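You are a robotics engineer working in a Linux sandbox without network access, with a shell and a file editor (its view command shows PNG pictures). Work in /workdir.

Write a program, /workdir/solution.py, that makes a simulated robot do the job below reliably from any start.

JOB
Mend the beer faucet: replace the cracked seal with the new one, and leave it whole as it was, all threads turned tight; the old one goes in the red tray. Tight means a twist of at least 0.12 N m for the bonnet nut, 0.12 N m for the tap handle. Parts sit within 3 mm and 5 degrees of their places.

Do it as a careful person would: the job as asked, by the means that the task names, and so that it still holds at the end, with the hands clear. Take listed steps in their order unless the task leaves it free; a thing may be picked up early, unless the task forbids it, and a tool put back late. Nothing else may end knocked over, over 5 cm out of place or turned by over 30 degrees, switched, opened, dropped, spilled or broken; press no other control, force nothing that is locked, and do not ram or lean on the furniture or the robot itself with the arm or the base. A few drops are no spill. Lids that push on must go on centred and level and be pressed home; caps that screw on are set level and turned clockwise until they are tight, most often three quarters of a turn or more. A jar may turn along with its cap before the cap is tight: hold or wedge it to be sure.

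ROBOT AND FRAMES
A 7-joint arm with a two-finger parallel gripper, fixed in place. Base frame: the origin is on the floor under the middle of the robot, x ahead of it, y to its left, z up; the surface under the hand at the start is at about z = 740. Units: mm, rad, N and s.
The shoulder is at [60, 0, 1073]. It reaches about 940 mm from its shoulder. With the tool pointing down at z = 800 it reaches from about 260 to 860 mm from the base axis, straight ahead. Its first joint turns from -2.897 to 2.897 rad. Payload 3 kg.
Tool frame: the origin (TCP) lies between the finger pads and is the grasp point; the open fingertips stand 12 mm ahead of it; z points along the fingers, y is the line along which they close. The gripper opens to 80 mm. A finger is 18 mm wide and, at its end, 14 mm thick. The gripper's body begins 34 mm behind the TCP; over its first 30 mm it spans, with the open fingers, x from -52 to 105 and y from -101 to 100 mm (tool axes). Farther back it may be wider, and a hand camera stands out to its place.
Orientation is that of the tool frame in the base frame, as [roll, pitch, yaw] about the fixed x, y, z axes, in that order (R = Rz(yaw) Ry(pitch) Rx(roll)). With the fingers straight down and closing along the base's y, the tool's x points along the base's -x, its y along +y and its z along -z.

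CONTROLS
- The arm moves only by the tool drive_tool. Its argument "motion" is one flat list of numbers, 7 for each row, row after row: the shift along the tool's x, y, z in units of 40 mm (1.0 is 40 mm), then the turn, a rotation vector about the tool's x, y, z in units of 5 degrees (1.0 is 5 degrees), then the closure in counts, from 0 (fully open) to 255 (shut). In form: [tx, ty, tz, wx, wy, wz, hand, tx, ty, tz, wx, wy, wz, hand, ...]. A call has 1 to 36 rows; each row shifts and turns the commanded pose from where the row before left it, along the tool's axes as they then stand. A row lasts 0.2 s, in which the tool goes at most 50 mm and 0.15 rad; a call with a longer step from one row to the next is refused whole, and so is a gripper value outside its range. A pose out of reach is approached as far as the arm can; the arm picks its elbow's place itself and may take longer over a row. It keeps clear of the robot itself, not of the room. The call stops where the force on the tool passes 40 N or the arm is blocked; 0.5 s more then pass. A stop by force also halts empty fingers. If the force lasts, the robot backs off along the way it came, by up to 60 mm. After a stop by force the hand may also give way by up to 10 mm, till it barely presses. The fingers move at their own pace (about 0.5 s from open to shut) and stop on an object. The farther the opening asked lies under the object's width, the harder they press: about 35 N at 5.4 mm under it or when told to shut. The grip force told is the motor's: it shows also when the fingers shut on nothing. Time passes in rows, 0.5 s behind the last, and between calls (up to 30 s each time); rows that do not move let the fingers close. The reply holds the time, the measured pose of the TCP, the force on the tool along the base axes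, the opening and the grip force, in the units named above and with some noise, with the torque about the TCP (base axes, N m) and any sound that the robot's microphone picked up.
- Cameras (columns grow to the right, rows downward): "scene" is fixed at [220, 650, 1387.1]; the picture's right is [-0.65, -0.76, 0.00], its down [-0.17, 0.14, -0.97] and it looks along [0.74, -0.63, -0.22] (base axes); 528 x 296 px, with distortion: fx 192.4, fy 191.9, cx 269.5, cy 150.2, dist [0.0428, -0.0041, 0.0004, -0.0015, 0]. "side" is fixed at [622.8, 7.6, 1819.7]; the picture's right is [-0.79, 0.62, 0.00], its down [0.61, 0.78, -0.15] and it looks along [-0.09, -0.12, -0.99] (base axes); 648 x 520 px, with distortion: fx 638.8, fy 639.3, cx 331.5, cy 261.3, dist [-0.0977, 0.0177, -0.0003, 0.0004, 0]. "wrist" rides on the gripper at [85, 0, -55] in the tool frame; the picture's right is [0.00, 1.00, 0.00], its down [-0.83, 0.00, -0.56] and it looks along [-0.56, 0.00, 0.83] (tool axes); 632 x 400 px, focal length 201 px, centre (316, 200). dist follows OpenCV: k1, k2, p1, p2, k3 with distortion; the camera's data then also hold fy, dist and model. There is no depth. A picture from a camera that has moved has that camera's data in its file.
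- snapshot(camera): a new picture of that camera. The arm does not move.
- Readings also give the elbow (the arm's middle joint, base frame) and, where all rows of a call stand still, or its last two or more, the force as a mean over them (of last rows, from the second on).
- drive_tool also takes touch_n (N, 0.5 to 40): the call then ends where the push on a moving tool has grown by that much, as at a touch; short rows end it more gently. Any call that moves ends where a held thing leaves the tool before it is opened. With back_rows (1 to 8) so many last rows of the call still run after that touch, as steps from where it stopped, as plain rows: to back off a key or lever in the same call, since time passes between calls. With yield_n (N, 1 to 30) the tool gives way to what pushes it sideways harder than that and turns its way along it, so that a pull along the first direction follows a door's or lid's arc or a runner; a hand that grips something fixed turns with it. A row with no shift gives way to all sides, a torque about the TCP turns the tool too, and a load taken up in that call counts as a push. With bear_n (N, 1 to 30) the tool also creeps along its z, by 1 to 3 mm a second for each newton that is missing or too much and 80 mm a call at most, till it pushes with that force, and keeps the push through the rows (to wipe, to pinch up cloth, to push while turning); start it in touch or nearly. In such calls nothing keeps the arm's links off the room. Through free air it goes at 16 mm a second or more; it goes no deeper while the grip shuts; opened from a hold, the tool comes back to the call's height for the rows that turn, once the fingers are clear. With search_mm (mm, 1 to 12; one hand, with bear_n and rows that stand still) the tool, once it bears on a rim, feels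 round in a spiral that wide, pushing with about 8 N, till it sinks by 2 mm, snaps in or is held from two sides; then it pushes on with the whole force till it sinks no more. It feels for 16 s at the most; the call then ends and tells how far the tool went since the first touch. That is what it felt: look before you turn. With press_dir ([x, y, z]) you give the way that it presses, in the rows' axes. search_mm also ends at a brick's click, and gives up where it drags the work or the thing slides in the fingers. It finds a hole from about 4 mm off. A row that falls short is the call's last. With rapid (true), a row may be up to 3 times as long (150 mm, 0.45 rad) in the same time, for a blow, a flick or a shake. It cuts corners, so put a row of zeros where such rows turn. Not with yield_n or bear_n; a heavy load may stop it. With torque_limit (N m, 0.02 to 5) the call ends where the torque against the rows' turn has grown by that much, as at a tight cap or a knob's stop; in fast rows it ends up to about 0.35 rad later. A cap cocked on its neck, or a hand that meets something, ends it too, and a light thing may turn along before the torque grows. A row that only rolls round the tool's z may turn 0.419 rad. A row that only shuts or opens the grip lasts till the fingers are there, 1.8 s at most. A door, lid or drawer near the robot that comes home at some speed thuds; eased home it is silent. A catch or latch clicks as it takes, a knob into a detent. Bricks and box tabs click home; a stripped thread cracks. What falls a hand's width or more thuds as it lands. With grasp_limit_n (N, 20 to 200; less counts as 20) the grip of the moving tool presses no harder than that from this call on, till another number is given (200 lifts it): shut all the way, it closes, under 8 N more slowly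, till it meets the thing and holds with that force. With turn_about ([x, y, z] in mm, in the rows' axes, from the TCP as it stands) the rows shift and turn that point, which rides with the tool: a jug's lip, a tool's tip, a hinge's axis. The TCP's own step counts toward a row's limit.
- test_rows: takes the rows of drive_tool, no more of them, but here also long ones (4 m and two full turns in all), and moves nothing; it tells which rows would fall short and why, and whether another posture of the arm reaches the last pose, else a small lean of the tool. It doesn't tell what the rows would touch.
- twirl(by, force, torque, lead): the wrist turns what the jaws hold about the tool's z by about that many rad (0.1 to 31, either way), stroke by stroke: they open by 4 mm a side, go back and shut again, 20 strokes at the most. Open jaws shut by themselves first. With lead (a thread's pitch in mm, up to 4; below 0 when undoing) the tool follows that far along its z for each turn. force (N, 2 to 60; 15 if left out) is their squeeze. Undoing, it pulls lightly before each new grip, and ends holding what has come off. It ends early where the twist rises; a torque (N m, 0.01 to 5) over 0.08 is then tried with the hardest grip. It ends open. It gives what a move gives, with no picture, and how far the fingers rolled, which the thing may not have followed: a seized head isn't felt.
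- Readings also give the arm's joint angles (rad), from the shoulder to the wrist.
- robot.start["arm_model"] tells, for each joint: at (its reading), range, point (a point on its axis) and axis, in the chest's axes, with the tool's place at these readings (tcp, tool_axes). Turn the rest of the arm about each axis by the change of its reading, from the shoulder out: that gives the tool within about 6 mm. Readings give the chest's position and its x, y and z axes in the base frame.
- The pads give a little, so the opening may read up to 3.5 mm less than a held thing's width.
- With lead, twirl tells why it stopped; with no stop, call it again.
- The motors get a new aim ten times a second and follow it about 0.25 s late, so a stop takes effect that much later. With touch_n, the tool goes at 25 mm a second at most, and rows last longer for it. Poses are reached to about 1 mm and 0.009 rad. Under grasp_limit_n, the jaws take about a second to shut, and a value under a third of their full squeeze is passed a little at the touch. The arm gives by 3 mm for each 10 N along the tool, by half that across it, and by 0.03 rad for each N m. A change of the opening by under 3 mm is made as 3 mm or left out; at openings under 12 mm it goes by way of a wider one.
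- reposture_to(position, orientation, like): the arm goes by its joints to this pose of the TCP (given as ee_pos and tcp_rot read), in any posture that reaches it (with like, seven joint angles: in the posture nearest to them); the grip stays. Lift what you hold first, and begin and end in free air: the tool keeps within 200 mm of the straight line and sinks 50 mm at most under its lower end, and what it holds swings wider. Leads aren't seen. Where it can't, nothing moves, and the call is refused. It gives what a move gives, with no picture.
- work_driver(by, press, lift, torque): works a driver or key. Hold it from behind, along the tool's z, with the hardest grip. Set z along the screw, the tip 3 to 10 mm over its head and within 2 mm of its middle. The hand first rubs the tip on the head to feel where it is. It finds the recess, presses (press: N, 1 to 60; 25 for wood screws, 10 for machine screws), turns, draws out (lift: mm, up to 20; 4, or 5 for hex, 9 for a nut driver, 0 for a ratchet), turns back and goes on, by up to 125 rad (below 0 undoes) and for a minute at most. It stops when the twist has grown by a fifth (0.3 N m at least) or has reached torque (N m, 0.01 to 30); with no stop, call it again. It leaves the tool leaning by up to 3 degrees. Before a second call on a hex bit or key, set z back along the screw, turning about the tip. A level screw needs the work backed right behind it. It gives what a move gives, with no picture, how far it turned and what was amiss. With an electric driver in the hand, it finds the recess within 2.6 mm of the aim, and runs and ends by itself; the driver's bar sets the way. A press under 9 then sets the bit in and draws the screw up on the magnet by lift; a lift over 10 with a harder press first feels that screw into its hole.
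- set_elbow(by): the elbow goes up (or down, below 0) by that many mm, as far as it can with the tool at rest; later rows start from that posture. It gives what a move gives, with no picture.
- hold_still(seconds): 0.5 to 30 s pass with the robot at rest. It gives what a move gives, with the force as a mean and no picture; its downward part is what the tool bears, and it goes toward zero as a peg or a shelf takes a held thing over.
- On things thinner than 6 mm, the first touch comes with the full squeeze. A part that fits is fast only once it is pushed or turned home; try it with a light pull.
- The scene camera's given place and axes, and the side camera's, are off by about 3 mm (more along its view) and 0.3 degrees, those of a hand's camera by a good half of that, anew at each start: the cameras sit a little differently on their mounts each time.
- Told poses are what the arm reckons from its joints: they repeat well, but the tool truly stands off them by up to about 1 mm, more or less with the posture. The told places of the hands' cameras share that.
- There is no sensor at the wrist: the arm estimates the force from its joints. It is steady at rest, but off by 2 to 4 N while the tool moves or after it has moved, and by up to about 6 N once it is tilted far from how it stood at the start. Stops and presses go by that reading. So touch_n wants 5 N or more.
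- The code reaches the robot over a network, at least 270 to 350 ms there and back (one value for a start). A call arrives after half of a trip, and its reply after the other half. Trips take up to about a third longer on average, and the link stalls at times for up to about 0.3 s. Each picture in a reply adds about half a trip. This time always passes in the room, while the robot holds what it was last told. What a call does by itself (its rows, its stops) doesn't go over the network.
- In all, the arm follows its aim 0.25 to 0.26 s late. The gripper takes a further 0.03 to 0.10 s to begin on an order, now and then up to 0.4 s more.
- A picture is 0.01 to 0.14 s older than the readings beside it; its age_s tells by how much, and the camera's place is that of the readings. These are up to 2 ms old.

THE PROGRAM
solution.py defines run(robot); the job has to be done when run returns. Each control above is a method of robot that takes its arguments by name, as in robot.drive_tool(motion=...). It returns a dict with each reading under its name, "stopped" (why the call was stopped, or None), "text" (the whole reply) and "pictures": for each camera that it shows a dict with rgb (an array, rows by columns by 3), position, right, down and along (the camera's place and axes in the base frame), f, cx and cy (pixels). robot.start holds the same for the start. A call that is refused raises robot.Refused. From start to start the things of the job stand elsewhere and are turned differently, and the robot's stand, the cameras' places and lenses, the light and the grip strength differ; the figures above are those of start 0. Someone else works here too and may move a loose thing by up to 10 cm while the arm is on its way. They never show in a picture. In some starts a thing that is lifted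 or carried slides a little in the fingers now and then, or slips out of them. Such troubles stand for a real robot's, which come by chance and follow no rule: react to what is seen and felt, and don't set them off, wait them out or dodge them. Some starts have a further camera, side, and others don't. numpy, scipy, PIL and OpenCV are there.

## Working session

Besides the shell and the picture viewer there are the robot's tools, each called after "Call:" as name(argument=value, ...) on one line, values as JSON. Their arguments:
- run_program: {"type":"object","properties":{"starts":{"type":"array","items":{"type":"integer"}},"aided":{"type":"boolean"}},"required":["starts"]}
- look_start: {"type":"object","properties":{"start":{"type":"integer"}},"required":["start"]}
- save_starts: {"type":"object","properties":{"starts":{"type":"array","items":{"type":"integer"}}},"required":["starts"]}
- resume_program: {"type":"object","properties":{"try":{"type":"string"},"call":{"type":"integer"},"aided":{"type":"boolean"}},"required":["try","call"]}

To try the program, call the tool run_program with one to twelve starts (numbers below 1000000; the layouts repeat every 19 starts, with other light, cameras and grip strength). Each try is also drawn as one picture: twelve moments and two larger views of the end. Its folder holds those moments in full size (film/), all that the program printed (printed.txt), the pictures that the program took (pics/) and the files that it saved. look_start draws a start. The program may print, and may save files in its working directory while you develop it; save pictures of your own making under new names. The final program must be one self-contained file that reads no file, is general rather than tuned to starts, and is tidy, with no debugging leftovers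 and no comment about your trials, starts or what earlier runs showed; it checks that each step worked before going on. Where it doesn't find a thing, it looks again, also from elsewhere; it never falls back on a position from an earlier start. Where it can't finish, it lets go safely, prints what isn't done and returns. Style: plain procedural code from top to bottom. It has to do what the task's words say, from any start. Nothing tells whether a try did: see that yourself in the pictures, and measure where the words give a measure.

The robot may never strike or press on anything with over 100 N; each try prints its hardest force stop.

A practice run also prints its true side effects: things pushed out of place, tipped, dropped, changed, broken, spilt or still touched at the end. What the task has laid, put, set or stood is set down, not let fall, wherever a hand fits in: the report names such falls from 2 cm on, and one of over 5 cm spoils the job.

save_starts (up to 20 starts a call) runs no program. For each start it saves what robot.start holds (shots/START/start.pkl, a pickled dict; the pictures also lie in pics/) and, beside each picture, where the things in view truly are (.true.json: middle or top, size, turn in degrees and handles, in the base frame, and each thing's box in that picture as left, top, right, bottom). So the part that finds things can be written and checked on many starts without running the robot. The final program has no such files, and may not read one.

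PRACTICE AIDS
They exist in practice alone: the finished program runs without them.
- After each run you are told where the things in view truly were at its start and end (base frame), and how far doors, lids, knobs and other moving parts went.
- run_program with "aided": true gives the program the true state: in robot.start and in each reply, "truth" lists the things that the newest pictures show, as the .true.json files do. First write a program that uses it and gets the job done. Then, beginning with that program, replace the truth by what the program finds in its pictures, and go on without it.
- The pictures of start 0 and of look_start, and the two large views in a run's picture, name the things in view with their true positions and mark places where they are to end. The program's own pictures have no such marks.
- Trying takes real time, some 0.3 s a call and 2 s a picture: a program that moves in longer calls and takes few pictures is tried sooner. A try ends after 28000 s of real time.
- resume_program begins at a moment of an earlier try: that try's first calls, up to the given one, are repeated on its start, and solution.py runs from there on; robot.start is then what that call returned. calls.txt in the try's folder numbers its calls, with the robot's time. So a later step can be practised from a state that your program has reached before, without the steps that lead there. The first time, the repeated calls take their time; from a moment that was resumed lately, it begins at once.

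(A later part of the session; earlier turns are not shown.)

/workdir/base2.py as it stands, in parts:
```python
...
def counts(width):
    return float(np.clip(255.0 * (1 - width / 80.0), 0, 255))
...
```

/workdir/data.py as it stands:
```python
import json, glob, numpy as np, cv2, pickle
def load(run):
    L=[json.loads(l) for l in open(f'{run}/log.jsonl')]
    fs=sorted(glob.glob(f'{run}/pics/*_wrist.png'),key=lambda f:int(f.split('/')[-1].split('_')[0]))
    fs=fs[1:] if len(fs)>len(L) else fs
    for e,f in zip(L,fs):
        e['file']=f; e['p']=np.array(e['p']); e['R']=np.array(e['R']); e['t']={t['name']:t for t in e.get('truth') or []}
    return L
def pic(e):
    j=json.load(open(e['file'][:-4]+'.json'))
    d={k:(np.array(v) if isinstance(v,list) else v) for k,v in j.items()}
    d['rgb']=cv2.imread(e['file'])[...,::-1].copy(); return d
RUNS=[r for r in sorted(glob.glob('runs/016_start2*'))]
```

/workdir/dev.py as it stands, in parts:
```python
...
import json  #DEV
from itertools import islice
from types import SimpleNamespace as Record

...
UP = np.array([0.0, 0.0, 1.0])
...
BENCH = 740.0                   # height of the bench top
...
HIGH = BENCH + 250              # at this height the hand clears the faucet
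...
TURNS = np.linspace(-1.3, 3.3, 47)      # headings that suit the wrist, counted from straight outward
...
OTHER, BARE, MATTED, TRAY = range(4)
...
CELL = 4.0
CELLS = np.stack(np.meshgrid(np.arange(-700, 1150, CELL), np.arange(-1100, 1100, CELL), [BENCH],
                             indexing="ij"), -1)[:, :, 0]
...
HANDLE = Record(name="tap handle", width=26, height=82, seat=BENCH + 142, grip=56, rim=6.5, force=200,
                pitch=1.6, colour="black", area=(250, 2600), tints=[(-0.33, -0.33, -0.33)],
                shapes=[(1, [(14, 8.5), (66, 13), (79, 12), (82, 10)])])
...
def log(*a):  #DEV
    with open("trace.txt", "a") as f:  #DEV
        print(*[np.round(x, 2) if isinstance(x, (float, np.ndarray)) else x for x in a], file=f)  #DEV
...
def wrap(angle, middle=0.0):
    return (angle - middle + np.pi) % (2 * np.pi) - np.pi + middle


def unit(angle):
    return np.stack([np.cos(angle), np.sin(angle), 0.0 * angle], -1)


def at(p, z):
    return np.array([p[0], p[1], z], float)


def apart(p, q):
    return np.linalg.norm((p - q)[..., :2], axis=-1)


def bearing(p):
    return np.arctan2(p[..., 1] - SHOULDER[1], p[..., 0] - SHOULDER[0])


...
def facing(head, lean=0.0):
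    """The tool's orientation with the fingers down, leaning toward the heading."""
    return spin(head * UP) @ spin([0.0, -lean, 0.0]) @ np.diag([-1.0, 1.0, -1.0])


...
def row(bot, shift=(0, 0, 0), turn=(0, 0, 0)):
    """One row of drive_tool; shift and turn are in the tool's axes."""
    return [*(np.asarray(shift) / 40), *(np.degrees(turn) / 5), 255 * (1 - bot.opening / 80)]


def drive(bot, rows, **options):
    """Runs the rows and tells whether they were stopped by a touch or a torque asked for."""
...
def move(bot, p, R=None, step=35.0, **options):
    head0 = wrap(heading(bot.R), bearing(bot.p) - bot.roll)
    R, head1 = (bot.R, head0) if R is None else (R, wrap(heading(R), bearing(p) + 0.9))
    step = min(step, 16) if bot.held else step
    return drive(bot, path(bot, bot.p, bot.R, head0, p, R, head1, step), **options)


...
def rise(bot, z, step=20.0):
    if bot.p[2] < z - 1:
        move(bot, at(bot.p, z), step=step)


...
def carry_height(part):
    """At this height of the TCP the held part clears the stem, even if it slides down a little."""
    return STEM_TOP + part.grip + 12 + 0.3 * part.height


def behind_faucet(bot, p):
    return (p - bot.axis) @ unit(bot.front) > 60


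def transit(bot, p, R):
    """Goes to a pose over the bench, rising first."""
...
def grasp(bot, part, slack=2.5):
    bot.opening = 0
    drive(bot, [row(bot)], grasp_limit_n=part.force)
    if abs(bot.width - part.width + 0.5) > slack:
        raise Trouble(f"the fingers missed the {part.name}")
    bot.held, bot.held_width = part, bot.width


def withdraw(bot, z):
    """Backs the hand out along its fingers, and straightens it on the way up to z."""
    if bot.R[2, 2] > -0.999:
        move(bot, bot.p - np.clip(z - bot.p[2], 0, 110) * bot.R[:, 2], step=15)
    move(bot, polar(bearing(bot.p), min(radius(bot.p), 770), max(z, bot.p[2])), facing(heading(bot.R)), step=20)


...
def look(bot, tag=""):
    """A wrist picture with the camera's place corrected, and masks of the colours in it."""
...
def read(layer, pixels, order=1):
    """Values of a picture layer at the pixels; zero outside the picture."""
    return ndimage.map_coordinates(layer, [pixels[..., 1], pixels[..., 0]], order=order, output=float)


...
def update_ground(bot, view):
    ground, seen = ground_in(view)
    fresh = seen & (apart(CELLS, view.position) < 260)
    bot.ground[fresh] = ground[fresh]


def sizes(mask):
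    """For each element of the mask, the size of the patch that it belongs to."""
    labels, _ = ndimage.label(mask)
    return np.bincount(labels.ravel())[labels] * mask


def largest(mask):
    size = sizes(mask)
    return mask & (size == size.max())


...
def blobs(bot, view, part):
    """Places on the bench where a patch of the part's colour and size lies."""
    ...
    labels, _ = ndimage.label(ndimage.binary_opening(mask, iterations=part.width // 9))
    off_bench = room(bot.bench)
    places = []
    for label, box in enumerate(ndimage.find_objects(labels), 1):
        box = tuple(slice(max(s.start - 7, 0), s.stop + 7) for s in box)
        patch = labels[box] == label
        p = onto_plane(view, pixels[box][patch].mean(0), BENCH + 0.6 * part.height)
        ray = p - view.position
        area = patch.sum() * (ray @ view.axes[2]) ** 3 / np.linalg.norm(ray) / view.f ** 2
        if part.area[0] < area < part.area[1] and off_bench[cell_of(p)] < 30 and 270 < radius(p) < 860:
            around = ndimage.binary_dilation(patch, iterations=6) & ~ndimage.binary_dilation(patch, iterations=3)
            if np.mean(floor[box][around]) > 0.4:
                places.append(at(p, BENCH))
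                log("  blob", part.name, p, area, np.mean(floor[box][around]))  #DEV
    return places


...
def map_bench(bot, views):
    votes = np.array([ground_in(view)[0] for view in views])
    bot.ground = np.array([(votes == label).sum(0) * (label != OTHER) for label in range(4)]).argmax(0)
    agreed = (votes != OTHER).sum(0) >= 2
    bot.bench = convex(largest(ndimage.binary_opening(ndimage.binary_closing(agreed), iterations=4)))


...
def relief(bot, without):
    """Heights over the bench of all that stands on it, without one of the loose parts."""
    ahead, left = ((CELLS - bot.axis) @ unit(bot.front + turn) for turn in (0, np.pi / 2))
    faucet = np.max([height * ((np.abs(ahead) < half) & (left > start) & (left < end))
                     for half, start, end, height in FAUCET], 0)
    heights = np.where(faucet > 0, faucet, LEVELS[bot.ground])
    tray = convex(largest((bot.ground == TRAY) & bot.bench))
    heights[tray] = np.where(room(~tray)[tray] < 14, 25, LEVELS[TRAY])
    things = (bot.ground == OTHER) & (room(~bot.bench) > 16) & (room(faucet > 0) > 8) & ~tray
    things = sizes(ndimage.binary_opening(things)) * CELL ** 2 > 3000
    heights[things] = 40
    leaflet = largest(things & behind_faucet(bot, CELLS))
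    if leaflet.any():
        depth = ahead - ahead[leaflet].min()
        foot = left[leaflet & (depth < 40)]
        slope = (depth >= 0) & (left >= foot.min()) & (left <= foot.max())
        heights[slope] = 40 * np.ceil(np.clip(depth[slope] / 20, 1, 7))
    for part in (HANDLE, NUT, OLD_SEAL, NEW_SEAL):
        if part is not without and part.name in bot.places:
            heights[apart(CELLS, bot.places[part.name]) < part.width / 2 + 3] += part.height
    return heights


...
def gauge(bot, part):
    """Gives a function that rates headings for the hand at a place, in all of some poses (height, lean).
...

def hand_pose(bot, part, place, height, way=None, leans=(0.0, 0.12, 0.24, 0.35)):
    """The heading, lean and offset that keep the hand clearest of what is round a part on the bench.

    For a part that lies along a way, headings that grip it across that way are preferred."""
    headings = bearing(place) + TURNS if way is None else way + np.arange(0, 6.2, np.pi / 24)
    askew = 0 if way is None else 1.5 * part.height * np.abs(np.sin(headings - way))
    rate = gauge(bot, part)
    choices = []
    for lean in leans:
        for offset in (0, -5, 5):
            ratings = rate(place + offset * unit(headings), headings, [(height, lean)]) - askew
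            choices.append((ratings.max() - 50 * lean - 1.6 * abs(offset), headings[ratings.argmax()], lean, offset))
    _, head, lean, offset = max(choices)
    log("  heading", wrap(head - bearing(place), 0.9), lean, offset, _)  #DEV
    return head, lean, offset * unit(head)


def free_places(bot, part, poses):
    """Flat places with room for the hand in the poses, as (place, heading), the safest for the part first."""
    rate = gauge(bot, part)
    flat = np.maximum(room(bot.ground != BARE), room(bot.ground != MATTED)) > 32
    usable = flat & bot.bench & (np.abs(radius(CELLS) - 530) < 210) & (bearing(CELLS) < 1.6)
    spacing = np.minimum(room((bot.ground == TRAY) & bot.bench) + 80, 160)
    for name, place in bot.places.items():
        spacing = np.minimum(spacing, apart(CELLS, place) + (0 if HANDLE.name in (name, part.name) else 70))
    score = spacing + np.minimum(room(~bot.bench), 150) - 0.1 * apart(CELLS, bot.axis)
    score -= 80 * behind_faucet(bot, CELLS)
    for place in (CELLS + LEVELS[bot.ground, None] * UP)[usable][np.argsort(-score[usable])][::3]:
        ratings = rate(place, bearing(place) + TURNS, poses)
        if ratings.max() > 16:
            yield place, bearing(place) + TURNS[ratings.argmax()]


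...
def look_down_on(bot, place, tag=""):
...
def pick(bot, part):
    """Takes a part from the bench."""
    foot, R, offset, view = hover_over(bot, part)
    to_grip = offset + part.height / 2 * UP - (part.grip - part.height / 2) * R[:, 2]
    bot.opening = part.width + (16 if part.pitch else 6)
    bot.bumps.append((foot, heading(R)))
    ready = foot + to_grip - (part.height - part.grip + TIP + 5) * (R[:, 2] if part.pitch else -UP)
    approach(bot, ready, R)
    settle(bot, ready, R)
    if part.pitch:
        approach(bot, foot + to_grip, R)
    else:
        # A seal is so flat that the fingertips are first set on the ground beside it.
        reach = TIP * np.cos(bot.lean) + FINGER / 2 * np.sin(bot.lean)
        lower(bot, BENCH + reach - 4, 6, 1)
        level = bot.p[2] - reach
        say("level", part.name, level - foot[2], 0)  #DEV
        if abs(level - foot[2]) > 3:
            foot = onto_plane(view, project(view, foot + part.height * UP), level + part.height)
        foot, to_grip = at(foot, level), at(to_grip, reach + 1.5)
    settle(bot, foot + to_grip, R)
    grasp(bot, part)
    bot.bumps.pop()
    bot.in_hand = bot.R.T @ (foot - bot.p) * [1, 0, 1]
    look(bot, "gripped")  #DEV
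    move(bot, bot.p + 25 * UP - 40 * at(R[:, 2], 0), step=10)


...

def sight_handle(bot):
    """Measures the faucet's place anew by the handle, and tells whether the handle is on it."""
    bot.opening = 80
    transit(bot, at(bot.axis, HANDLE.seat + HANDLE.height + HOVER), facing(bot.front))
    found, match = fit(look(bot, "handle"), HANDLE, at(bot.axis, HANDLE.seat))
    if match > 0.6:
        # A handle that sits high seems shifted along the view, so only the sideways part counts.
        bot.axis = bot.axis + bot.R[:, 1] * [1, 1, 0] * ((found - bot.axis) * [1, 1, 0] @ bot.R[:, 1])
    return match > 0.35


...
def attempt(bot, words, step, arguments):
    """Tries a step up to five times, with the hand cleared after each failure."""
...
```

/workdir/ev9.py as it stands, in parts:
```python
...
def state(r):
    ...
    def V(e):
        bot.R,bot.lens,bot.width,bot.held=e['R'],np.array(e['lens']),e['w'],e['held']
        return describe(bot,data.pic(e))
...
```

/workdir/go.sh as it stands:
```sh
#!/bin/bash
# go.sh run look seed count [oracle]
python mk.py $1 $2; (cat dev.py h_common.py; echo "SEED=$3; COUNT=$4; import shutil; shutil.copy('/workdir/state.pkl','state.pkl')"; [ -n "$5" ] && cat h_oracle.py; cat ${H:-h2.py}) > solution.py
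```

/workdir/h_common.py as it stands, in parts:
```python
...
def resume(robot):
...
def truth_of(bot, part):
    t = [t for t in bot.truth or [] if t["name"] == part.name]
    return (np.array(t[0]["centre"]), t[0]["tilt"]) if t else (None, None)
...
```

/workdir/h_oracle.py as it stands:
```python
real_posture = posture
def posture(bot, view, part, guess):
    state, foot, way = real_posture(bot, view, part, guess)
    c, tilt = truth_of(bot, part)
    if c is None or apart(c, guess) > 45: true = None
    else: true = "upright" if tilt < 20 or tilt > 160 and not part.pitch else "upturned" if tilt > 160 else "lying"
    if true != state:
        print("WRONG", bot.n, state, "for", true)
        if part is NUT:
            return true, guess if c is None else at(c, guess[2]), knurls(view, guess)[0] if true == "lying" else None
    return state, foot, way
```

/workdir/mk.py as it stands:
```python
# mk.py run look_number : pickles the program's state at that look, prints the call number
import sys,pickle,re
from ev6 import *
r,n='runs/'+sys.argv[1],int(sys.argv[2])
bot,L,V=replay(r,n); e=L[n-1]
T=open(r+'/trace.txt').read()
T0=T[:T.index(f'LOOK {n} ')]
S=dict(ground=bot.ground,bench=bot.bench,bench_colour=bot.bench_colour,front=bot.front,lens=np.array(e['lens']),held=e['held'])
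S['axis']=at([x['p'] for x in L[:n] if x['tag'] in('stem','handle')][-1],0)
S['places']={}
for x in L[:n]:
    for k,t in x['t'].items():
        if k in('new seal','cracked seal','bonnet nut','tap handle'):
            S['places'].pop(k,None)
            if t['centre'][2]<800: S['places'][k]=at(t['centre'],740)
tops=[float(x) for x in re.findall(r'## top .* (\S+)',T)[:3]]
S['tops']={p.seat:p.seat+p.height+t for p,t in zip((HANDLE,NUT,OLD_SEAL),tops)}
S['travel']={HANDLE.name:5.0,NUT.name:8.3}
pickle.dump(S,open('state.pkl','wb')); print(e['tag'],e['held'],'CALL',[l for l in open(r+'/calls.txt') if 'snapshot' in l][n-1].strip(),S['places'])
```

```bash
cd /workdir && python3 - <<'E'
s=open('dev.py').read()
def rep(a,b):
    global s
    assert s.count(a)==1,a
    s=s.replace(a,b)
rep('''    things = sizes(ndimage.binary_opening(things)) * CELL ** 2 > 3000
    heights[things] = 40
    leaflet = largest(things & behind_faucet(bot, CELLS))
''','''    # What has come since the survey is sized by itself, or a part that has fallen against a thing would join it.
    surveyed = sizes(ndimage.binary_opening(things & (bot.surveyed == OTHER))) * CELL ** 2 > 3000
    heights[surveyed | (sizes(ndimage.binary_opening(things & ~surveyed)) * CELL ** 2 > 5000)] = 40
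    leaflet = largest(surveyed & behind_faucet(bot, CELLS))
''')
rep('''40 * np.ceil(np.clip(depth[slope] / 20, 1, 7))''','''20 * np.ceil(np.clip(depth[slope] / 11, 2, 14))''')
rep('''    agreed = (votes != OTHER).sum(0) >= 2
''','''    bot.surveyed = bot.ground.copy()
    agreed = (votes != OTHER).sum(0) >= 2
''')
old=s[s.index("def hand_pose("):s.index("def free_places(")]
rep(old,'''def hand_pose(bot, part, place, height, way=None, leans=(0.0, 0.12, 0.24, 0.35)):
    """The heading, lean and offset that keep the hand clearest of what is round a part on the bench.

    A part that lies along a way is best gripped across it, and the handle anywhere along its length."""
    headings = bearing(place) + TURNS if way is None else way + np.arange(0, 6.2, np.pi / 24)
    along = unit(headings if way is None else np.full_like(headings, way))
    askew = 0 if way is None else 1.5 * part.height * np.abs(np.sin(headings - way))
    offsets = {0: 0, -5: 8, 5: 8, **({-25: 12, -48: 16} if part is HANDLE and way is not None else {})}
    rate = gauge(bot, part)
    choices = []
    for lean in leans:
        for offset, cost in offsets.items():
            ratings = rate(place + offset * along, headings, [(height, lean)]) - askew - 50 * lean - cost
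            choices.append((ratings.max(), ratings.argmax(), lean, offset))
    _, best, lean, offset = max(choices)
    log("  heading", wrap(headings[best] - bearing(place), 0.9), lean, offset, _)  #DEV
    return headings[best], lean, offset * along[best]


''')
rep('''def sight_handle(bot):''','''def shift_axis(bot, point, share=1.0):
    """Moves the faucet's reckoned place toward a point, along the line in which the fingers close."""
    line = at(bot.R[:, 1], 0)
    bot.axis = bot.axis + share * line * ((point - bot.axis) @ line)


def sight_handle(bot):''')
rep('''        # A handle that sits high seems shifted along the view, so only the sideways part counts.
        bot.axis = bot.axis + bot.R[:, 1] * [1, 1, 0] * ((found - bot.axis) * [1, 1, 0] @ bot.R[:, 1])
''','''        shift_axis(bot, found)      # only sideways, since a handle that sits high seems shifted along the view
''')
rep('''        grasp(bot, part)
        drive(bot, [row(bot, (0, 0, 1))])
''','''        grasp(bot, part)
        shift_axis(bot, bot.p, 0.5)     # the closing fingers draw the hand to where the part is
        drive(bot, [row(bot, (0, 0, 1))])
''')
open('dev.py','w').write(s)
E
cat ev6.py | head -30; sed -i "s/S=dict(ground=bot.ground,/S=dict(ground=bot.ground,surveyed=bot.surveyed,/" mk.py; python3 ev9.py 'runs/047_start410' 'runs/047_start407' 'runs/045*' 'runs/042_start24[35]' 2>&1 | tail -50; rm -f trace.txt
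```

```text
from ev3 import *
from dev import *
import re,cv2
def replay(r,upto):
    L=data.load(r); bot=Record(lens=np.zeros(3),bench_colour=None,bumps=[],places={},held=None)
    def V(e):
        bot.R,bot.lens,bot.width,bot.held=e['R'],np.array(e['lens']),e['w'],e['held']
        return describe(bot,data.pic(e))
    view=V([e for e in L if e['tag']=='first'][-1])
    bare=(ground_in(view)[0]==BARE)&(radius(CELLS)>250)&(radius(CELLS)<1000)
    bare=largest(ndimage.binary_opening(ndimage.binary_closing(bare),iterations=6)); px=project(view,CELLS[bare])
    bot.bench_colour=np.median(read(view.hue,px,0)),np.median(read(view.sat,px,0))
    map_bench(bot,[V(e) for e in L if e['tag']=='survey'][-3:])
    bot.axis=at([e['t']['bonnet nut']['centre'] for e in L if 'bonnet nut' in e['t']][0],0)
    bot.front=bearing(bot.axis)+float(re.search(r'front (\S+)',open(r+'/trace.txt').read())[1])
    for e in L:
        if e['n']<=upto and e['tag'] in('high','spot','tray'): update_ground(bot,V(e))
    return bot,L,V
if __name__=='__main__':
    ims=[]
    for r in sorted(glob.glob('runs/02[45]_*')):
        L=data.load(r); h=[e for e in L if e['tag']=='gripped' and e['held']=='new seal'] or [e for e in L if e['tag']=='hover' and 'new seal' in e['t']]
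        e=h[0]; bot,L,V=replay(r,e['n']); t=e['t']['new seal']; foot=at(t['centre'],t['foot_top_z'][0])
        if '237' in r: continue
        dev.log=lambda *a:print(r[-3:],*a)
        R,lean=hand_pose(bot,foot,NEW_SEAL); dev.log=lambda *a:None
        i,j=cell_of(foot); col=np.array([(200,200,200),(40,110,130),(40,120,20),(30,30,220)],np.uint8)
        im=cv2.resize(col[bot.ground[i-40:i+41,j-40:j+41]],None,fx=4,fy=4,interpolation=0)
        for box in ([(-52,-101),(105,-101),(105,101),(-52,101)],[(-9,14),(9,14),(9,28),(-9,28)],[(-9,-14),(9,-14),(9,-28),(-9,-28)]):
            P=np.array([(foot+R@[x,y,0]-CELLS[i-40,j-40])[1::-1]+2 for x,y in box]).astype(np.int32); cv2.polylines(im,[P],True,(255,0,0),1)
  false 042_start243 28 tap handle [ 143 -378] [-40 128]
  false 042_start243 28 bonnet nut [-242 -158] [-189 -110]
  false 042_start243 28 cracked seal [   5 -268]
  false 042_start243 38 tap handle [-17  79]
  false 042_start243 44 tap handle [-17  79] [  5 149]
  false 042_start243 48 tap handle [-17  78]
  false 042_start243 52 tap handle [-18  79]
  false 042_start243 57 tap handle [-19  79]
  false 042_start243 68 tap handle [ -59 -151]
  false 042_start243 68 cracked seal [   3 -272]
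  false 042_start245 28 tap handle [-35  77]
  false 042_start245 38 tap handle [-21  79]
  false 042_start245 44 tap handle [-21  79]
  false 042_start245 45 tap handle [-25  84]
  false 042_start245 50 tap handle [-25  83]
  false 042_start245 55 tap handle [-25  83]
  false 042_start245 66 tap handle [ -68 -153]
  false 042_start245 66 cracked seal [  -6 -278]
  false 045_start316 26 tap handle [ -77 -377] [ -69 -165] [  2 124]
  false 045_start316 26 cracked seal [   1 -271]
  false 045_start316 34 tap handle [-10  78]
  false 045_start316 43 tap handle [ -45 -145] [-31  65] [ 39 345]
  false 045_start316 50 tap handle [ -46 -144] [ 23 345]
  false 047_start407 26 tap handle [ -62 -152]
  false 047_start407 26 bonnet nut [-115   14]
  false 047_start407 26 cracked seal [   9 -272] [  61 -265]
  false 047_start407 34 tap handle [ -61 -162]
  false 047_start407 34 bonnet nut [ 118 -391]
  false 047_start407 34 cracked seal [   8 -271]
  false 047_start407 46 tap handle [-17  77]
  false 047_start407 54 tap handle [ -70 -154]
  false 047_start407 54 cracked seal [  10 -272]
  false 047_start407 55 cracked seal [   9 -271]
  false 047_start407 56 tap handle [-24  79]
  false 047_start407 57 tap handle [113 350]
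  false 047_start407 59 cracked seal [   8 -271]
  false 047_start407 60 tap handle [ 11 100]
  false 047_start407 61 tap handle [-14  71]
  false 047_start407 70 tap handle [ 299 -269]
  false 047_start410 17 tap handle [-18  78]
  false 047_start410 19 tap handle [ -62 -160]
  false 047_start410 22 tap handle [-27  75] [-20 410]
  false 047_start410 24 tap handle [ 252 -382]
  false 047_start410 27 tap handle [-2 83]
{'tap handle': [np.int64(11), np.int64(11), 44, 40], 'bonnet nut': [np.int64(14), np.int64(14), 16, 4], 'cracked seal': [np.int64(3), np.int64(3), 33, 10], 'new seal': [np.int64(5), np.int64(5), 15, 0]}
```

```bash
cd /workdir && cat > ev16.py <<'E'
# features of true and false handle blobs
from ev9 import *
import inspect,dev
src=inspect.getsource(dev.blobs).replace('places.append(at(p, BENCH))','places.append((at(p, BENCH), 2*ndimage.distance_transform_edt(np.pad(patch,1)).max()*(ray @ view.axes[2])/view.f, np.median(view.rgb[box][patch].mean(1)), np.median(view.sat[box][patch]), area))')
exec(src,dev.__dict__); dev.log=lambda *a:None
rows=[]
for r in sorted(sum([glob.glob(a) for a in sys.argv[1:]],[])):
    try: bot,L,V=state(r)
    except Exception as ex: print(r,ex); continue
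    if not hasattr(bot,'surveyed'): bot.surveyed=bot.ground.copy()
    T={}; seen=set()
    for e in L:
        T.update(e['t'])
        if e['tag']!='high' or e['held'] or 'tap handle' not in T: continue
        key=tuple(np.round(e['p']/30))+tuple(T['tap handle']['centre'])
        if key in seen: continue
        seen.add(key); v=V(e); update_ground(bot,v); bot.places={}
        c=np.array(T['tap handle']['centre'])
        for b in dev.blobs(bot,v,HANDLE): rows.append((apart(b[0],c)<48,T['tap handle']['tilt']>45,*b[1:],apart(b[0],e['p'])))
R=np.array(rows,float); np.save('hb.npy',R)
np.set_printoptions(precision=2,suppress=True)
for name,m in (('upright',(R[:,0]>0)&(R[:,1]==0)),('lying',(R[:,0]>0)&(R[:,1]>0)),('false',R[:,0]==0)):
    print(name,m.sum()); print(np.percentile(R[m,2:],[0,5,25,50,75,95,100],axis=0).T)
E
python3 ev16.py 'runs/047*' 'runs/045*' 'runs/043*' 'runs/042*' 'runs/02[89]*' 'runs/03[0-4]*'; rm -f trace.txt
```

```text
runs/028_start228 [Errno 2] No such file or directory: 'runs/028_start228/log.jsonl'
upright 93
[[  11.96   17.49   24.28   27.04   28.98   32.93   34.  ]
 [   2.      3.      4.67    8.     13.     20.9    32.5 ]
 [   0.06    0.1     0.21    0.36    0.42    0.53    0.67]
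 [ 271.06  356.76  636.78  828.85 1221.78 1550.   2046.91]
 [   2.39    5.03    8.35  134.32  174.77  252.58  312.61]]
lying 23
[[  11.05   15.92   19.32   25.39   26.92   29.18   31.15]
 [   6.33    9.33   10.83   12.33   14.5    18.65   28.67]
 [   0.1     0.12    0.13    0.15    0.2     0.27    0.33]
 [ 285.31  463.94  723.92 1027.39 1281.1  1358.13 1536.89]
 [   2.22    4.94   27.35   83.7   117.9   261.62  349.45]]
false 198
[[   6.95    7.84    9.9    11.74   14.55   24.93   64.45]
 [   2.33    3.28    4.      5.      7.25   28.24   50.  ]
 [   0.02    0.16    0.59    0.71    0.77    0.82    0.86]
 [ 256.68  279.74  405.09  532.86  697.06  914.07 2516.95]
 [   7.82   35.03   88.83  145.41  190.67  308.52  470.77]]
```

```bash
cd /workdir && python3 - <<'E'
import numpy as np
R=np.load('hb.npy'); t=R[:,0]>0; th,sat=R[:,2],R[:,4]
for name,m in (('th<15',th<15),('th<16',th<16),('sat>.58',sat>.58),('sat>.55',sat>.55),('th<18&sat>.45',(th<18)&(sat>.45)),('th<20&sat>.45',(th<20)&(sat>.45))):
    print(name,'lost true',(m&t).sum(),'near',(m&t&(R[:,6]<100)).sum(),'kept false',(~m&~t).sum())
print(R[t&((th<17)|(sat>.52))].round(2))
E
```

```text
th<15 lost true 2 near 0 kept false 48
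th<16 lost true 4 near 1 kept false 37
sat>.58 lost true 2 near 0 kept false 48
sat>.55 lost true 3 near 0 kept false 44
th<18&sat>.45 lost true 1 near 0 kept false 45
th<20&sat>.45 lost true 1 near 0 kept false 39
[[1.0000e+00 0.0000e+00 2.2370e+01 3.6700e+00 6.3000e-01 8.6845e+02
  1.2642e+02]
 [1.0000e+00 0.0000e+00 2.9650e+01 6.6700e+00 5.3000e-01 9.7126e+02
  1.5772e+02]
 [1.0000e+00 0.0000e+00 2.3550e+01 4.0000e+00 5.3000e-01 9.7725e+02
  1.3840e+02]
 [1.0000e+00 0.0000e+00 1.6540e+01 1.3000e+01 1.9000e-01 2.8381e+02
  1.2890e+02]
 [1.0000e+00 0.0000e+00 1.6780e+01 9.5000e+00 2.9000e-01 2.8689e+02
  1.3284e+02]
 [1.0000e+00 1.0000e+00 1.6350e+01 1.0000e+01 1.4000e-01 7.2007e+02
  2.2200e+00]
 [1.0000e+00 1.0000e+00 1.5900e+01 1.1330e+01 1.4000e-01 6.3483e+02
  9.1030e+01]
 [1.0000e+00 1.0000e+00 1.6110e+01 1.0000e+01 1.5000e-01 7.0674e+02
  2.4450e+01]
 [1.0000e+00 0.0000e+00 1.1960e+01 7.0000e+00 6.7000e-01 2.8077e+02
  1.6194e+02]
 [1.0000e+00 0.0000e+00 2.6190e+01 5.0000e+00 5.4000e-01 7.6495e+02
  1.6970e+02]
 [1.0000e+00 0.0000e+00 2.3500e+01 8.0000e+00 5.6000e-01 5.9096e+02
  1.8471e+02]
 [1.0000e+00 0.0000e+00 1.5190e+01 1.2500e+01 2.3000e-01 2.7793e+02
  1.3432e+02]
 [1.0000e+00 0.0000e+00 2.2370e+01 6.3300e+00 5.4000e-01 5.4613e+02
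  1.7863e+02]
 [1.0000e+00 0.0000e+00 1.6950e+01 1.3000e+01 2.7000e-01 2.7106e+02
  1.4422e+02]
 [1.0000e+00 1.0000e+00 1.1050e+01 2.8670e+01 1.2000e-01 2.8531e+02
  1.0724e+02]]
```

```bash
cd /workdir && python3 - <<'E'
s=open('dev.py').read()
def rep(a,b):
    global s
    assert s.count(a)==1,a
    s=s.replace(a,b)
rep('''        area = patch.sum() * (ray @ view.axes[2]) ** 3 / np.linalg.norm(ray) / view.f ** 2
''','''        depth = ray @ view.axes[2]
        area = patch.sum() * depth ** 3 / np.linalg.norm(ray) / view.f ** 2
        thickness = 2 * ndimage.distance_transform_edt(patch).max() * depth / view.f
        if part is HANDLE and thickness < 20 and np.median(view.sat[box][patch]) > 0.45:
            continue        # a strip of shadow, which keeps the ground's colour
''')
open('dev.py','w').write(s)
E
cat > h4.py <<'E'
def run(robot):
    bot = resume(robot); part = bot.held; rng = np.random.default_rng(SEED)
    F = unit(bot.front); Lf = unit(bot.front + np.pi / 2)
    fr = lambda b: np.round([(b - bot.axis) @ F, (b - bot.axis) @ Lf, b[2]])
    for k in range(COUNT):
        rise(bot, carry_height(part))
        p = at(bot.axis + rng.uniform(20, 50) * F + rng.uniform(140, 260) * Lf, carry_height(part))
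        transit(bot, p, facing(bot.front))
        head = bot.front + rng.uniform(-0.6, 0.6)
        move(bot, at(p, BENCH + part.grip + 60), facing(bot.front, rng.uniform(0.1, 0.4)))
        bot.held, bot.in_hand, bot.opening = None, None, 60
        drive(bot, [row(bot, [-rng.uniform(2, 6), rng.normal(0, 2), -3], rng.normal(0, 0.03, 3))] * 3)
        bot.places[part.name] = at(bot.p, BENCH)
        withdraw(bot, HIGH)
        bot.robot.hold_still(seconds=5)
        look_down_on(bot, p - 60 * F, "check")
        c, tilt = truth_of(bot, part)
        print("DROP", fr(p), "lies at", c is not None and fr(c), tilt)
        if not attempt(bot, "pick", lambda bot, part: pick(bot, part), (part,)):
            print("GAVE UP"); return
        look(bot, "check"); c, tilt = truth_of(bot, part)
        print("  in hand", np.round(bot.R.T @ (c - part.height / 2 * UP - bot.p) - bot.in_hand, 1), tilt, "lean", bot.lean)
E
python3 - <<'E'
import data
for r in ('047_start400','047_start404'):
    print([(e['n'],e['tag'],e['held']) for e in data.load('/workdir/runs/'+r) if e['held']])
E
H=h4.py ./go.sh 047_start404 12 1 6; rm -f trace.txt
```

```text
[(13, 'spot', 'tap handle'), (17, 'spot', 'bonnet nut'), (21, 'tray', 'cracked seal')]
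[(13, 'spot', 'tap handle'), (17, 'spot', 'bonnet nut'), (21, 'tray', 'cracked seal')]
handle None CALL 27 41.7 s snapshot {'new seal': array([437., 537., 740.])}
```

```bash
cd /workdir && H=h4.py ./go.sh 047_start404 13 1 6; rm -f trace.txt; H=h4.py python3 mk.py 047_start410 12 >/dev/null;  H=h4.py ./go.sh 047_start404 13 1 6; rm -f trace.txt
```

```text
spot tap handle CALL 87 137.8 s snapshot {'new seal': array([437., 537., 740.])}
spot tap handle CALL 87 137.8 s snapshot {'new seal': array([437., 537., 740.])}
```

Call:
resume_program(try="047_start404", call=87, aided=true)

```text
start 404: the program ran to its end; ended at 950 s after 330 calls; force stops 0; side effects: faucet handle is still touched; picture: runs/048_start404/film.png
truly, at the start (base frame, mm): new seal middle [437.0, 537.0, 750.0], turned 169.0 degrees; bonnet nut middle [555.0, 310.0, 857.0], turned -90.0 degrees; tap handle middle [555.0, 310.0, 923.0], turned -90.0 degrees; faucet scrap top [515.0, 85.0, 744.0], turned -90.0 degrees
truly, at the end (base frame, mm): new seal middle [437.0, 537.0, 750.0], turned 169.0 degrees; bonnet nut middle [555.0, 310.0, 857.0], turned -90.0 degrees; tap handle middle [607.0, 511.0, 805.0], turned 30.0 degrees; faucet scrap top [515.0, 85.0, 744.0], turned -90.0 degrees; bar mat middle [458.0, 518.0, 743.0], turned -79.0 degrees; faucet leaflet middle [762.0, 370.0, 873.0], turned -91.0 degrees; beer faucet middle [555.0, 285.0, 819.0], turned -90.0 degrees; red tray middle [515.0, 85.0, 752.0], turned -90.0 degrees
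DROP [ 35. 254. 991.] lies at [ 15. 258. 755.] 82
The tap handle has fallen over; standing it up.
The tap handle has fallen over; standing it up.
  in hand [-0.5 -0.1 -0.7] 1 lean 0.0
DROP [ 21. 230. 991.] lies at [-11. 230. 757.] 85
The tap handle has fallen over; standing it up.
The tap handle has fallen over; standing it up.
  in hand [-0.7  0.2  0.2] 0 lean 0.0
DROP [ 26. 171. 991.] lies at [ -8. 167. 757.] 85
The tap handle has fallen over; standing it up.
The tap handle has fallen over; standing it up.
  in hand [-0.8 -0.3 -0.4] 1 lean 0.0
DROP [ 28. 159. 991.] lies at [ -6. 164. 757.] 85
The tap handle has fallen over; standing it up.
The tap handle has fallen over; standing it up.
  in hand [-1.   0.3 -0.1] 0 lean 0.0
DROP [ 21. 203. 991.] lies at [ 29. 204. 781.] 0
  in hand [-1.  -0.5  0.1] 0 lean 0.0
DROP [ 35. 201. 991.] lies at [ 44. 202. 781.] 0
  in hand [-1.1 -0.1  0.2] 0 lean 0.0
```

```bash
cd /workdir && sed -i 's/rng.uniform(0.1, 0.4)))/-rng.uniform(0.3, 0.5)))/; s/rng.uniform(20, 50) \* F/rng.uniform(25, 55) * F/' h4.py && H=h4.py ./go.sh 047_start404 13 2 6; rm -f trace.txt
```

```text
spot tap handle CALL 87 137.8 s snapshot {'new seal': array([437., 537., 740.])}
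```

Call:
resume_program(try="047_start404", call=87, aided=true)

```text
start 404: the program crashed; ended at 148 s after 4 calls; force stops 0; side effects: none; picture: runs/049_start404/film.png
truly, at the start (base frame, mm): new seal middle [437.0, 537.0, 750.0], turned 169.0 degrees; bonnet nut middle [555.0, 310.0, 857.0], turned -90.0 degrees; tap handle middle [555.0, 310.0, 923.0], turned -90.0 degrees; faucet scrap top [515.0, 85.0, 744.0], turned -90.0 degrees
truly, at the end (base frame, mm): new seal middle [437.0, 537.0, 750.0], turned 169.0 degrees; bonnet nut middle [555.0, 310.0, 857.0], turned -90.0 degrees; tap handle middle [615.0, 486.0, 752.0], turned 94.0 degrees; faucet scrap top [515.0, 85.0, 744.0], turned -90.0 degrees; faucet leaflet middle [762.0, 370.0, 873.0], turned -91.0 degrees; bar mat middle [458.0, 517.0, 743.0], turned -79.0 degrees; beer faucet middle [555.0, 285.0, 819.0], turned -90.0 degrees; table football ball middle [714.0, 75.0, 761.0], turned -154.0 degrees; red tray middle [515.0, 85.0, 752.0], turned -90.0 degrees
Traceback (most recent call last):
  File "solution.py", line 1256, in run
    withdraw(bot, HIGH)
    ~~~~~~~~^^^^^^^^^^^
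  File "solution.py", line 237, in withdraw
    move(bot, bot.p - np.clip(z - bot.p[2], 0, 110) * bot.R[:, 2], step=15)
    ~~~~^^^^^^^^^^^^^^^^^^^^^^^^^^^^^^^^^^^^^^^^^^^^^^^^^^^^^^^^^^^^^^^^^^^
  File "solution.py", line 171, in move
    return drive(bot, path(bot, bot.p, bot.R, head0, p, R, head1, step), **options)
  File "solution.py", line 144, in drive
    raise Trouble("a pose was out of reach")
<run_path>.Trouble: a pose was out of reach
```

```bash
cd /workdir && python3 - <<'E'
s=open('dev.py').read()
def rep(a,b):
    global s
    assert s.count(a)==1,a
    s=s.replace(a,b)
rep('''    """Backs the hand out along its fingers, and straightens it on the way up to z."""
    if bot.R[2, 2] > -0.999:
        move(bot, bot.p - np.clip(z - bot.p[2], 0, 110) * bot.R[:, 2], step=15)
''','''    """Backs the hand out along its fingers as far as the arm can, and straightens it on the way up to z."""
    if bot.R[2, 2] > -0.999:
        with suppress(Trouble):
            move(bot, bot.p - np.clip(z - bot.p[2], 0, 110) * bot.R[:, 2], step=15)
''')
rep('''from itertools import islice
''','''from contextlib import suppress
from itertools import islice
''')
open('dev.py','w').write(s)
E
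H=h4.py ./go.sh 047_start404 13 2 6; rm -f trace.txt
```

```text
spot tap handle CALL 87 137.8 s snapshot {'new seal': array([437., 537., 740.])}
```

Call:
resume_program(try="047_start404", call=87, aided=true)

```text
start 404: the program crashed; ended at 317 s after 73 calls; force stops 0; side effects: faucet handle is still touched; picture: runs/050_start404/film.png
truly, at the start (base frame, mm): new seal middle [437.0, 537.0, 750.0], turned 169.0 degrees; bonnet nut middle [555.0, 310.0, 857.0], turned -90.0 degrees; tap handle middle [555.0, 310.0, 923.0], turned -90.0 degrees; faucet scrap top [515.0, 85.0, 744.0], turned -90.0 degrees
truly, at the end (base frame, mm): new seal middle [437.0, 537.0, 750.0], turned 169.0 degrees; bonnet nut middle [558.0, 297.0, 857.0], turned -83.0 degrees; tap handle middle [603.0, 515.0, 850.0], turned -65.0 degrees; faucet scrap top [515.0, 85.0, 744.0], turned -90.0 degrees; bar mat middle [458.0, 517.0, 743.0], turned -79.0 degrees; faucet leaflet middle [762.0, 370.0, 873.0], turned -91.0 degrees; beer faucet middle [561.0, 272.0, 819.0], turned -83.0 degrees
DROP [ 33. 176. 991.] lies at [ 47. 173. 752.] 87
The tap handle has fallen over; standing it up.
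The tap handle has fallen over; standing it up.
  in hand [-0.1  0.8 -0.2] 0 lean 0.0
Traceback (most recent call last):
  File "solution.py", line 1254, in run
    move(bot, at(p, BENCH + part.grip + 60), facing(bot.front, -rng.uniform(0.3, 0.5)))
    ~~~~^^^^^^^^^^^^^^^^^^^^^^^^^^^^^^^^^^^^^^^^^^^^^^^^^^^^^^^^^^^^^^^^^^^^^^^^^^^^^^^
  File "solution.py", line 172, in move
    return drive(bot, path(bot, bot.p, bot.R, head0, p, R, head1, step), **options)
  File "solution.py", line 145, in drive
    raise Trouble("a pose was out of reach")
<run_path>.Trouble: a pose was out of reach
```

```bash
cd /workdir && grep -v "^  fit\|blob" runs/050_start404/trace.txt | sed 's/new seal [^;]*; //' | cut -c1-150 | head -75
```

```text
    t137.8 p[483.6, 330.6, 990.1] r[3.14, 0.004, -2.473] F[0.8, -1.2, -0.5] Tz-0.02 w24.1 q7 0.016 
    t141.7 p[595.7, 484.0, 990.2] r[-3.14, -0.004, 3.093] F[0.9, -0.8, -0.5] Tz-0.12 w24.1 q7 0.867 
    t144.5 p[594.7, 485.1, 855.7] r[3.141, -0.314, 3.1] F[0.4, 0.5, 0.1] Tz-0.13 w24.1 q7 0.756 
    t145.9 p[610.1, 491.3, 859.9] r[3.126, -0.387, 3.075] F[-1.1, -1.3, 0.8] Tz-0.07 w60.0 q7 0.757 
    t147.6 p[625.9, 489.1, 901.1] r[3.124, -0.386, 3.075] F[0.9, -1.0, 0.1] Tz-0.23 w60.0 q7 0.759 
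    t149.5 p[625.7, 487.9, 989.8] r[3.136, -0.005, 3.068] F[1.1, -1.1, -0.6] Tz-0.06 w60.0 q7 0.853 
    t157.4 p[625.4, 488.4, 1100.8] r[3.135, -0.005, 3.07] F[1.1, -0.8, -1.2] Tz-0.06 w60.0 q7 0.84 
    t159.7 p[535.3, 487.9, 1099.3] r[-3.135, 0.0, -2.34] F[1.8, 0.6, 0.1] Tz-0.1 w60.0 q7 0.093 
    t161.3 p[533.9, 487.9, 990.0] r[3.14, -0.001, -2.347] F[-0.8, -0.7, 0.6] Tz-0.02 w60.0 q7 0.12 
  LOOK 1 check bonnet nut [555.0, 310.0, 857.0] 0; tap handle [609.0, 482.0, 752.0] 87;
    t163.4 p[610.2, 491.0, 990.2] r[3.138, -0.003, -2.412] F[-0.1, -1.0, -0.1] Tz-0.15 w80.0 q7 0.103 
  LOOK 2 high bonnet nut [555.0, 310.0, 857.0] 0; tap handle [609.0, 482.0, 752.0] 87;
  heading -0.2 0.0 0 24.6
    t166.2 p[604.8, 479.7, 990.0] r[-3.138, 0.003, -2.623] F[0.5, -0.5, -0.1] Tz-0.12 w48.1 q7 0.3 
    t172.5 p[604.5, 480.0, 853.9] r[-3.138, 0.002, -2.62] F[0.5, -0.4, 2.2] Tz-0.01 w48.1 q7 0.323 
  LOOK 3 hover bonnet nut [555.0, 310.0, 857.0] 0; tap handle [609.0, 482.0, 752.0] 87;
  posture lying [636.1  479.64 740.  ] 6.2
    t178.0 p[605.5, 478.8, 990.3] r[-3.138, 0.002, -2.622] F[-0.2, -1.4, 0.6] Tz0.01 w48.1 q7 0.293 
  swing -734.02 2.37 0.43
  heading -0.78 0.0 -25 6.8
    t180.3 p[611.5, 481.2, 990.4] r[3.14, -0.007, 3.06] F[0.1, -0.4, 0.7] Tz-0.04 w42.0 q7 0.853 
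    t189.8 p[611.9, 482.3, 773.2] r[-3.141, 0.002, 3.065] F[0.4, 0.0, 1.8] Tz-0.08 w42.0 q7 0.887 
    t192.5 p[611.2, 480.6, 756.3] r[-3.14, 0.002, 3.065] F[0.6, 0.8, 2.2] Tz0.03 w42.0 q7 0.887 
    t193.8 p[611.2, 481.3, 756.8] r[-3.141, 0.002, 3.065] F[0.7, 0.1, 2.1] Tz0.02 w22.6 q7 0.887 
    t195.2 p[610.8, 481.4, 781.0] r[-3.141, 0.002, 3.065] F[0.2, -0.5, -1.1] Tz-0.09 w22.6 q7 0.885 
    t200.4 p[610.3, 481.2, 991.7] r[-3.14, 0.002, 3.065] F[0.5, -0.5, -0.1] Tz0.01 w22.6 q7 0.859 
    t203.7 p[452.8, 392.8, 989.7] r[3.142, -0.002, -2.36] F[1.1, -0.8, -0.2] Tz-0.18 w22.6 q7 0.042 
  LOOK 4 spot bonnet nut [555.0, 310.0, 857.0] 0; tap handle [451.0, 391.0, 984.0] 87;
  spot [424. 352. 740.] 1.5
    t209.0 p[440.4, 333.1, 989.3] r[-3.136, 0.0, -0.874] F[1.3, -0.1, -1.4] Tz0.0 w22.6 q7 -1.557 
    t217.2 p[440.3, 332.9, 801.0] r[-3.136, 0.0, -0.866] F[-0.3, -0.3, -0.6] Tz-0.01 w22.6 q7 -1.361 
    t224.6 p[440.4, 332.8, 756.7] r[-3.136, 0.002, -0.866] F[1.5, -0.8, 2.1] Tz-0.08 w22.6 q7 -1.312 stopped in row 33: the force on the tool changed 
  set tap handle [ 0.19 -0.27 -0.15] True
    t225.8 p[440.0, 332.9, 756.6] r[3.14, -0.004, -0.866] F[1.3, -0.8, 1.1] Tz-0.09 w45.5 q7 -1.309 
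  LOOK 5 laid bonnet nut [555.0, 310.0, 857.0] 0; tap handle [447.0, 335.0, 752.0] 87;
    t229.6 p[440.8, 332.2, 989.4] r[3.14, 0.004, -0.866] F[1.0, -0.8, -0.7] Tz-0.09 w45.5 q7 -1.571 
    t232.7 p[424.0, 352.1, 989.6] r[-3.138, 0.004, -2.372] F[1.7, -1.0, 0.9] Tz-0.02 w79.5 q7 -0.005 
  LOOK 6 high bonnet nut [555.0, 310.0, 857.0] 0; tap handle [447.0, 335.0, 752.0] 87;
  heading -0.1 0.0 0 24.8
    t235.0 p[427.8, 337.0, 989.9] r[3.138, 0.0, -2.501] F[0.3, -0.6, -0.8] Tz-0.09 w47.6 q7 0.08 
    t241.3 p[427.8, 338.1, 854.3] r[3.14, 0.0, -2.498] F[0.3, -1.6, 0.8] Tz-0.09 w47.6 q7 0.237 
  LOOK 7 hover bonnet nut [555.0, 310.0, 857.0] 0; tap handle [447.0, 335.0, 752.0] 87;
  posture lying [431.55 352.86 740.  ] 2.25
    t246.4 p[427.7, 338.6, 989.2] r[3.14, 0.001, -2.499] F[1.2, -0.6, -0.3] Tz0.03 w47.6 q7 0.082 
  swing 13.02 1.49 -0.77
    t250.0 p[431.8, 352.8, 989.0] r[3.134, -0.004, -0.89] F[0.6, -1.8, -0.5] Tz-0.02 w50.5 q7 -1.487 
    t257.2 p[431.8, 352.9, 830.0] r[-3.142, 0.002, -0.894] F[1.0, -0.5, 1.1] Tz-0.01 w50.5 q7 -1.309 
    t259.9 p[432.2, 354.0, 785.4] r[-3.135, -0.768, -0.893] F[0.8, -0.1, -0.8] Tz-0.18 w50.5 q7 -0.534 
    t261.7 p[431.6, 352.7, 760.1] r[-3.134, -0.77, -0.902] F[0.7, -0.1, -1.7] Tz-0.19 w50.5 q7 -0.496 
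    t263.0 p[431.6, 352.6, 760.0] r[-3.134, -0.77, -0.902] F[0.6, -0.1, -1.7] Tz-0.2 w25.5 q7 -0.496 
  LOOK 8 leaned bonnet nut [555.0, 310.0, 857.0] 0; tap handle [447.0, 334.0, 752.0] 87;
    t265.4 p[431.5, 352.5, 825.0] r[3.14, -0.773, -0.893] F[0.4, 0.7, -2.0] Tz-0.23 w25.5 q7 -0.59 
    t268.5 p[430.4, 355.3, 828.2] r[-3.114, 0.766, -0.857] F[-5.2, 2.6, 7.7] Tz0.02 w25.5 q7 -2.196 
  LOOK 9 swung bonnet nut [555.0, 310.0, 857.0] 0; tap handle [427.0, 361.0, 804.0] 3;
    t270.9 p[432.1, 355.1, 824.9] r[-3.087, 0.747, -0.838] F[-5.8, -2.0, 8.4] Tz-0.3 w25.5 q7 -2.206 stopped in row 5: the force on the tool changed b
    t272.2 p[432.3, 354.9, 825.5] r[-3.091, 0.747, -0.841] F[0.4, -1.7, 1.1] Tz-0.07 w50.5 q7 -2.203 
  LOOK 10 tipped bonnet nut [555.0, 310.0, 857.0] 0; tap handle [430.0, 363.0, 781.0] 0;
    t275.2 p[478.1, 295.3, 905.8] r[-3.091, 0.747, -0.841] F[-1.3, -1.0, 0.7] Tz-0.29 w50.5 q7 -2.218 
    t277.2 p[478.1, 295.3, 990.3] r[-3.14, -0.001, -0.876] F[0.8, -0.6, -0.7] Tz-0.12 w50.5 q7 -1.658 
    t280.3 p[427.6, 337.8, 990.3] r[3.14, -0.006, -2.4] F[0.2, -0.3, 0.0] Tz0.06 w80.0 q7 -0.056 
  LOOK 11 high bonnet nut [558.0, 297.0, 857.0] 0; tap handle [430.0, 363.0, 781.0] 0;
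  heading -0.2 0.0 0 24.6
    t283.0 p[432.9, 369.4, 990.5] r[3.138, 0.0, -2.557] F[0.4, -1.8, 0.0] Tz-0.09 w48.1 q7 0.243 
    t289.3 p[433.7, 368.8, 853.4] r[-3.14, 0.006, -2.564] F[0.4, -0.7, 0.6] Tz-0.02 w48.1 q7 0.583 
  LOOK 12 hover bonnet nut [558.0, 297.0, 857.0] 0; tap handle [430.0, 363.0, 781.0] 0;
  posture upright [429.19 362.46 740.  ] None
    t291.3 p[429.0, 362.9, 854.3] r[-3.14, -0.002, -2.559] F[1.3, 0.3, 0.2] Tz-0.11 w48.1 q7 0.565 
  LOOK 13 hover bonnet nut [558.0, 297.0, 857.0] 0; tap handle [430.0, 363.0, 781.0] 0;
  posture upright [429.15 362.57 740.  ] None
    t293.3 p[429.2, 362.7, 838.6] r[-3.14, -0.002, -2.559] F[0.2, -1.3, 0.8] Tz-0.03 w42.0 q7 0.597 
    t294.3 p[429.1, 361.6, 839.4] r[3.139, 0.003, -2.564] F[-0.5, -0.5, -0.5] Tz-0.02 w42.0 q7 0.614 
    t295.4 p[428.9, 362.8, 839.4] r[3.139, 0.002, -2.564] F[-0.4, -1.7, 0.1] Tz-0.06 w42.0 q7 0.614 
    t298.0 p[429.5, 363.0, 796.0] r[3.138, 0.002, -2.566] F[0.3, 0.0, 1.2] Tz0.06 w42.0 q7 0.693 
    t299.0 p[429.0, 362.1, 795.5] r[-3.138, -0.004, -2.555] F[0.2, 0.4, 0.0] Tz-0.03 w42.0 q7 0.684 
    t300.1 p[429.0, 361.9, 796.7] r[-3.138, -0.004, -2.555] F[0.0, -0.3, -0.5] Tz-0.08 w42.0 q7 0.682 
```

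```bash
cd /workdir && ls runs/050_start404/film; python3 - <<'E'
import cv2,glob,numpy as np
fs=sorted(glob.glob('/workdir/runs/050_start404/film/*.png'))
im=[cv2.imread(f) for f in fs]; print(im[0].shape)
a=cv2.imread('/workdir/start0/pics/000_scene.png'); b=cv2.imread('/workdir/start0/pics/000_side.png')
a=cv2.resize(a[20:200,180:420],None,fx=3,fy=3,interpolation=cv2.INTER_CUBIC); b=cv2.resize(b[150:510,300:648],None,fx=1.5,fy=1.5)
cv2.imwrite('/workdir/v/a.png',np.hstack([a,b]))
E
```

```text
00_137s.png
01_146s.png
02_164s.png
03_172s.png
04_190s.png
05_200s.png
06_230s.png
07_246s.png
08_260s.png
09_275s.png
10_307s.png
11_317s.png
(400, 640, 3)
```

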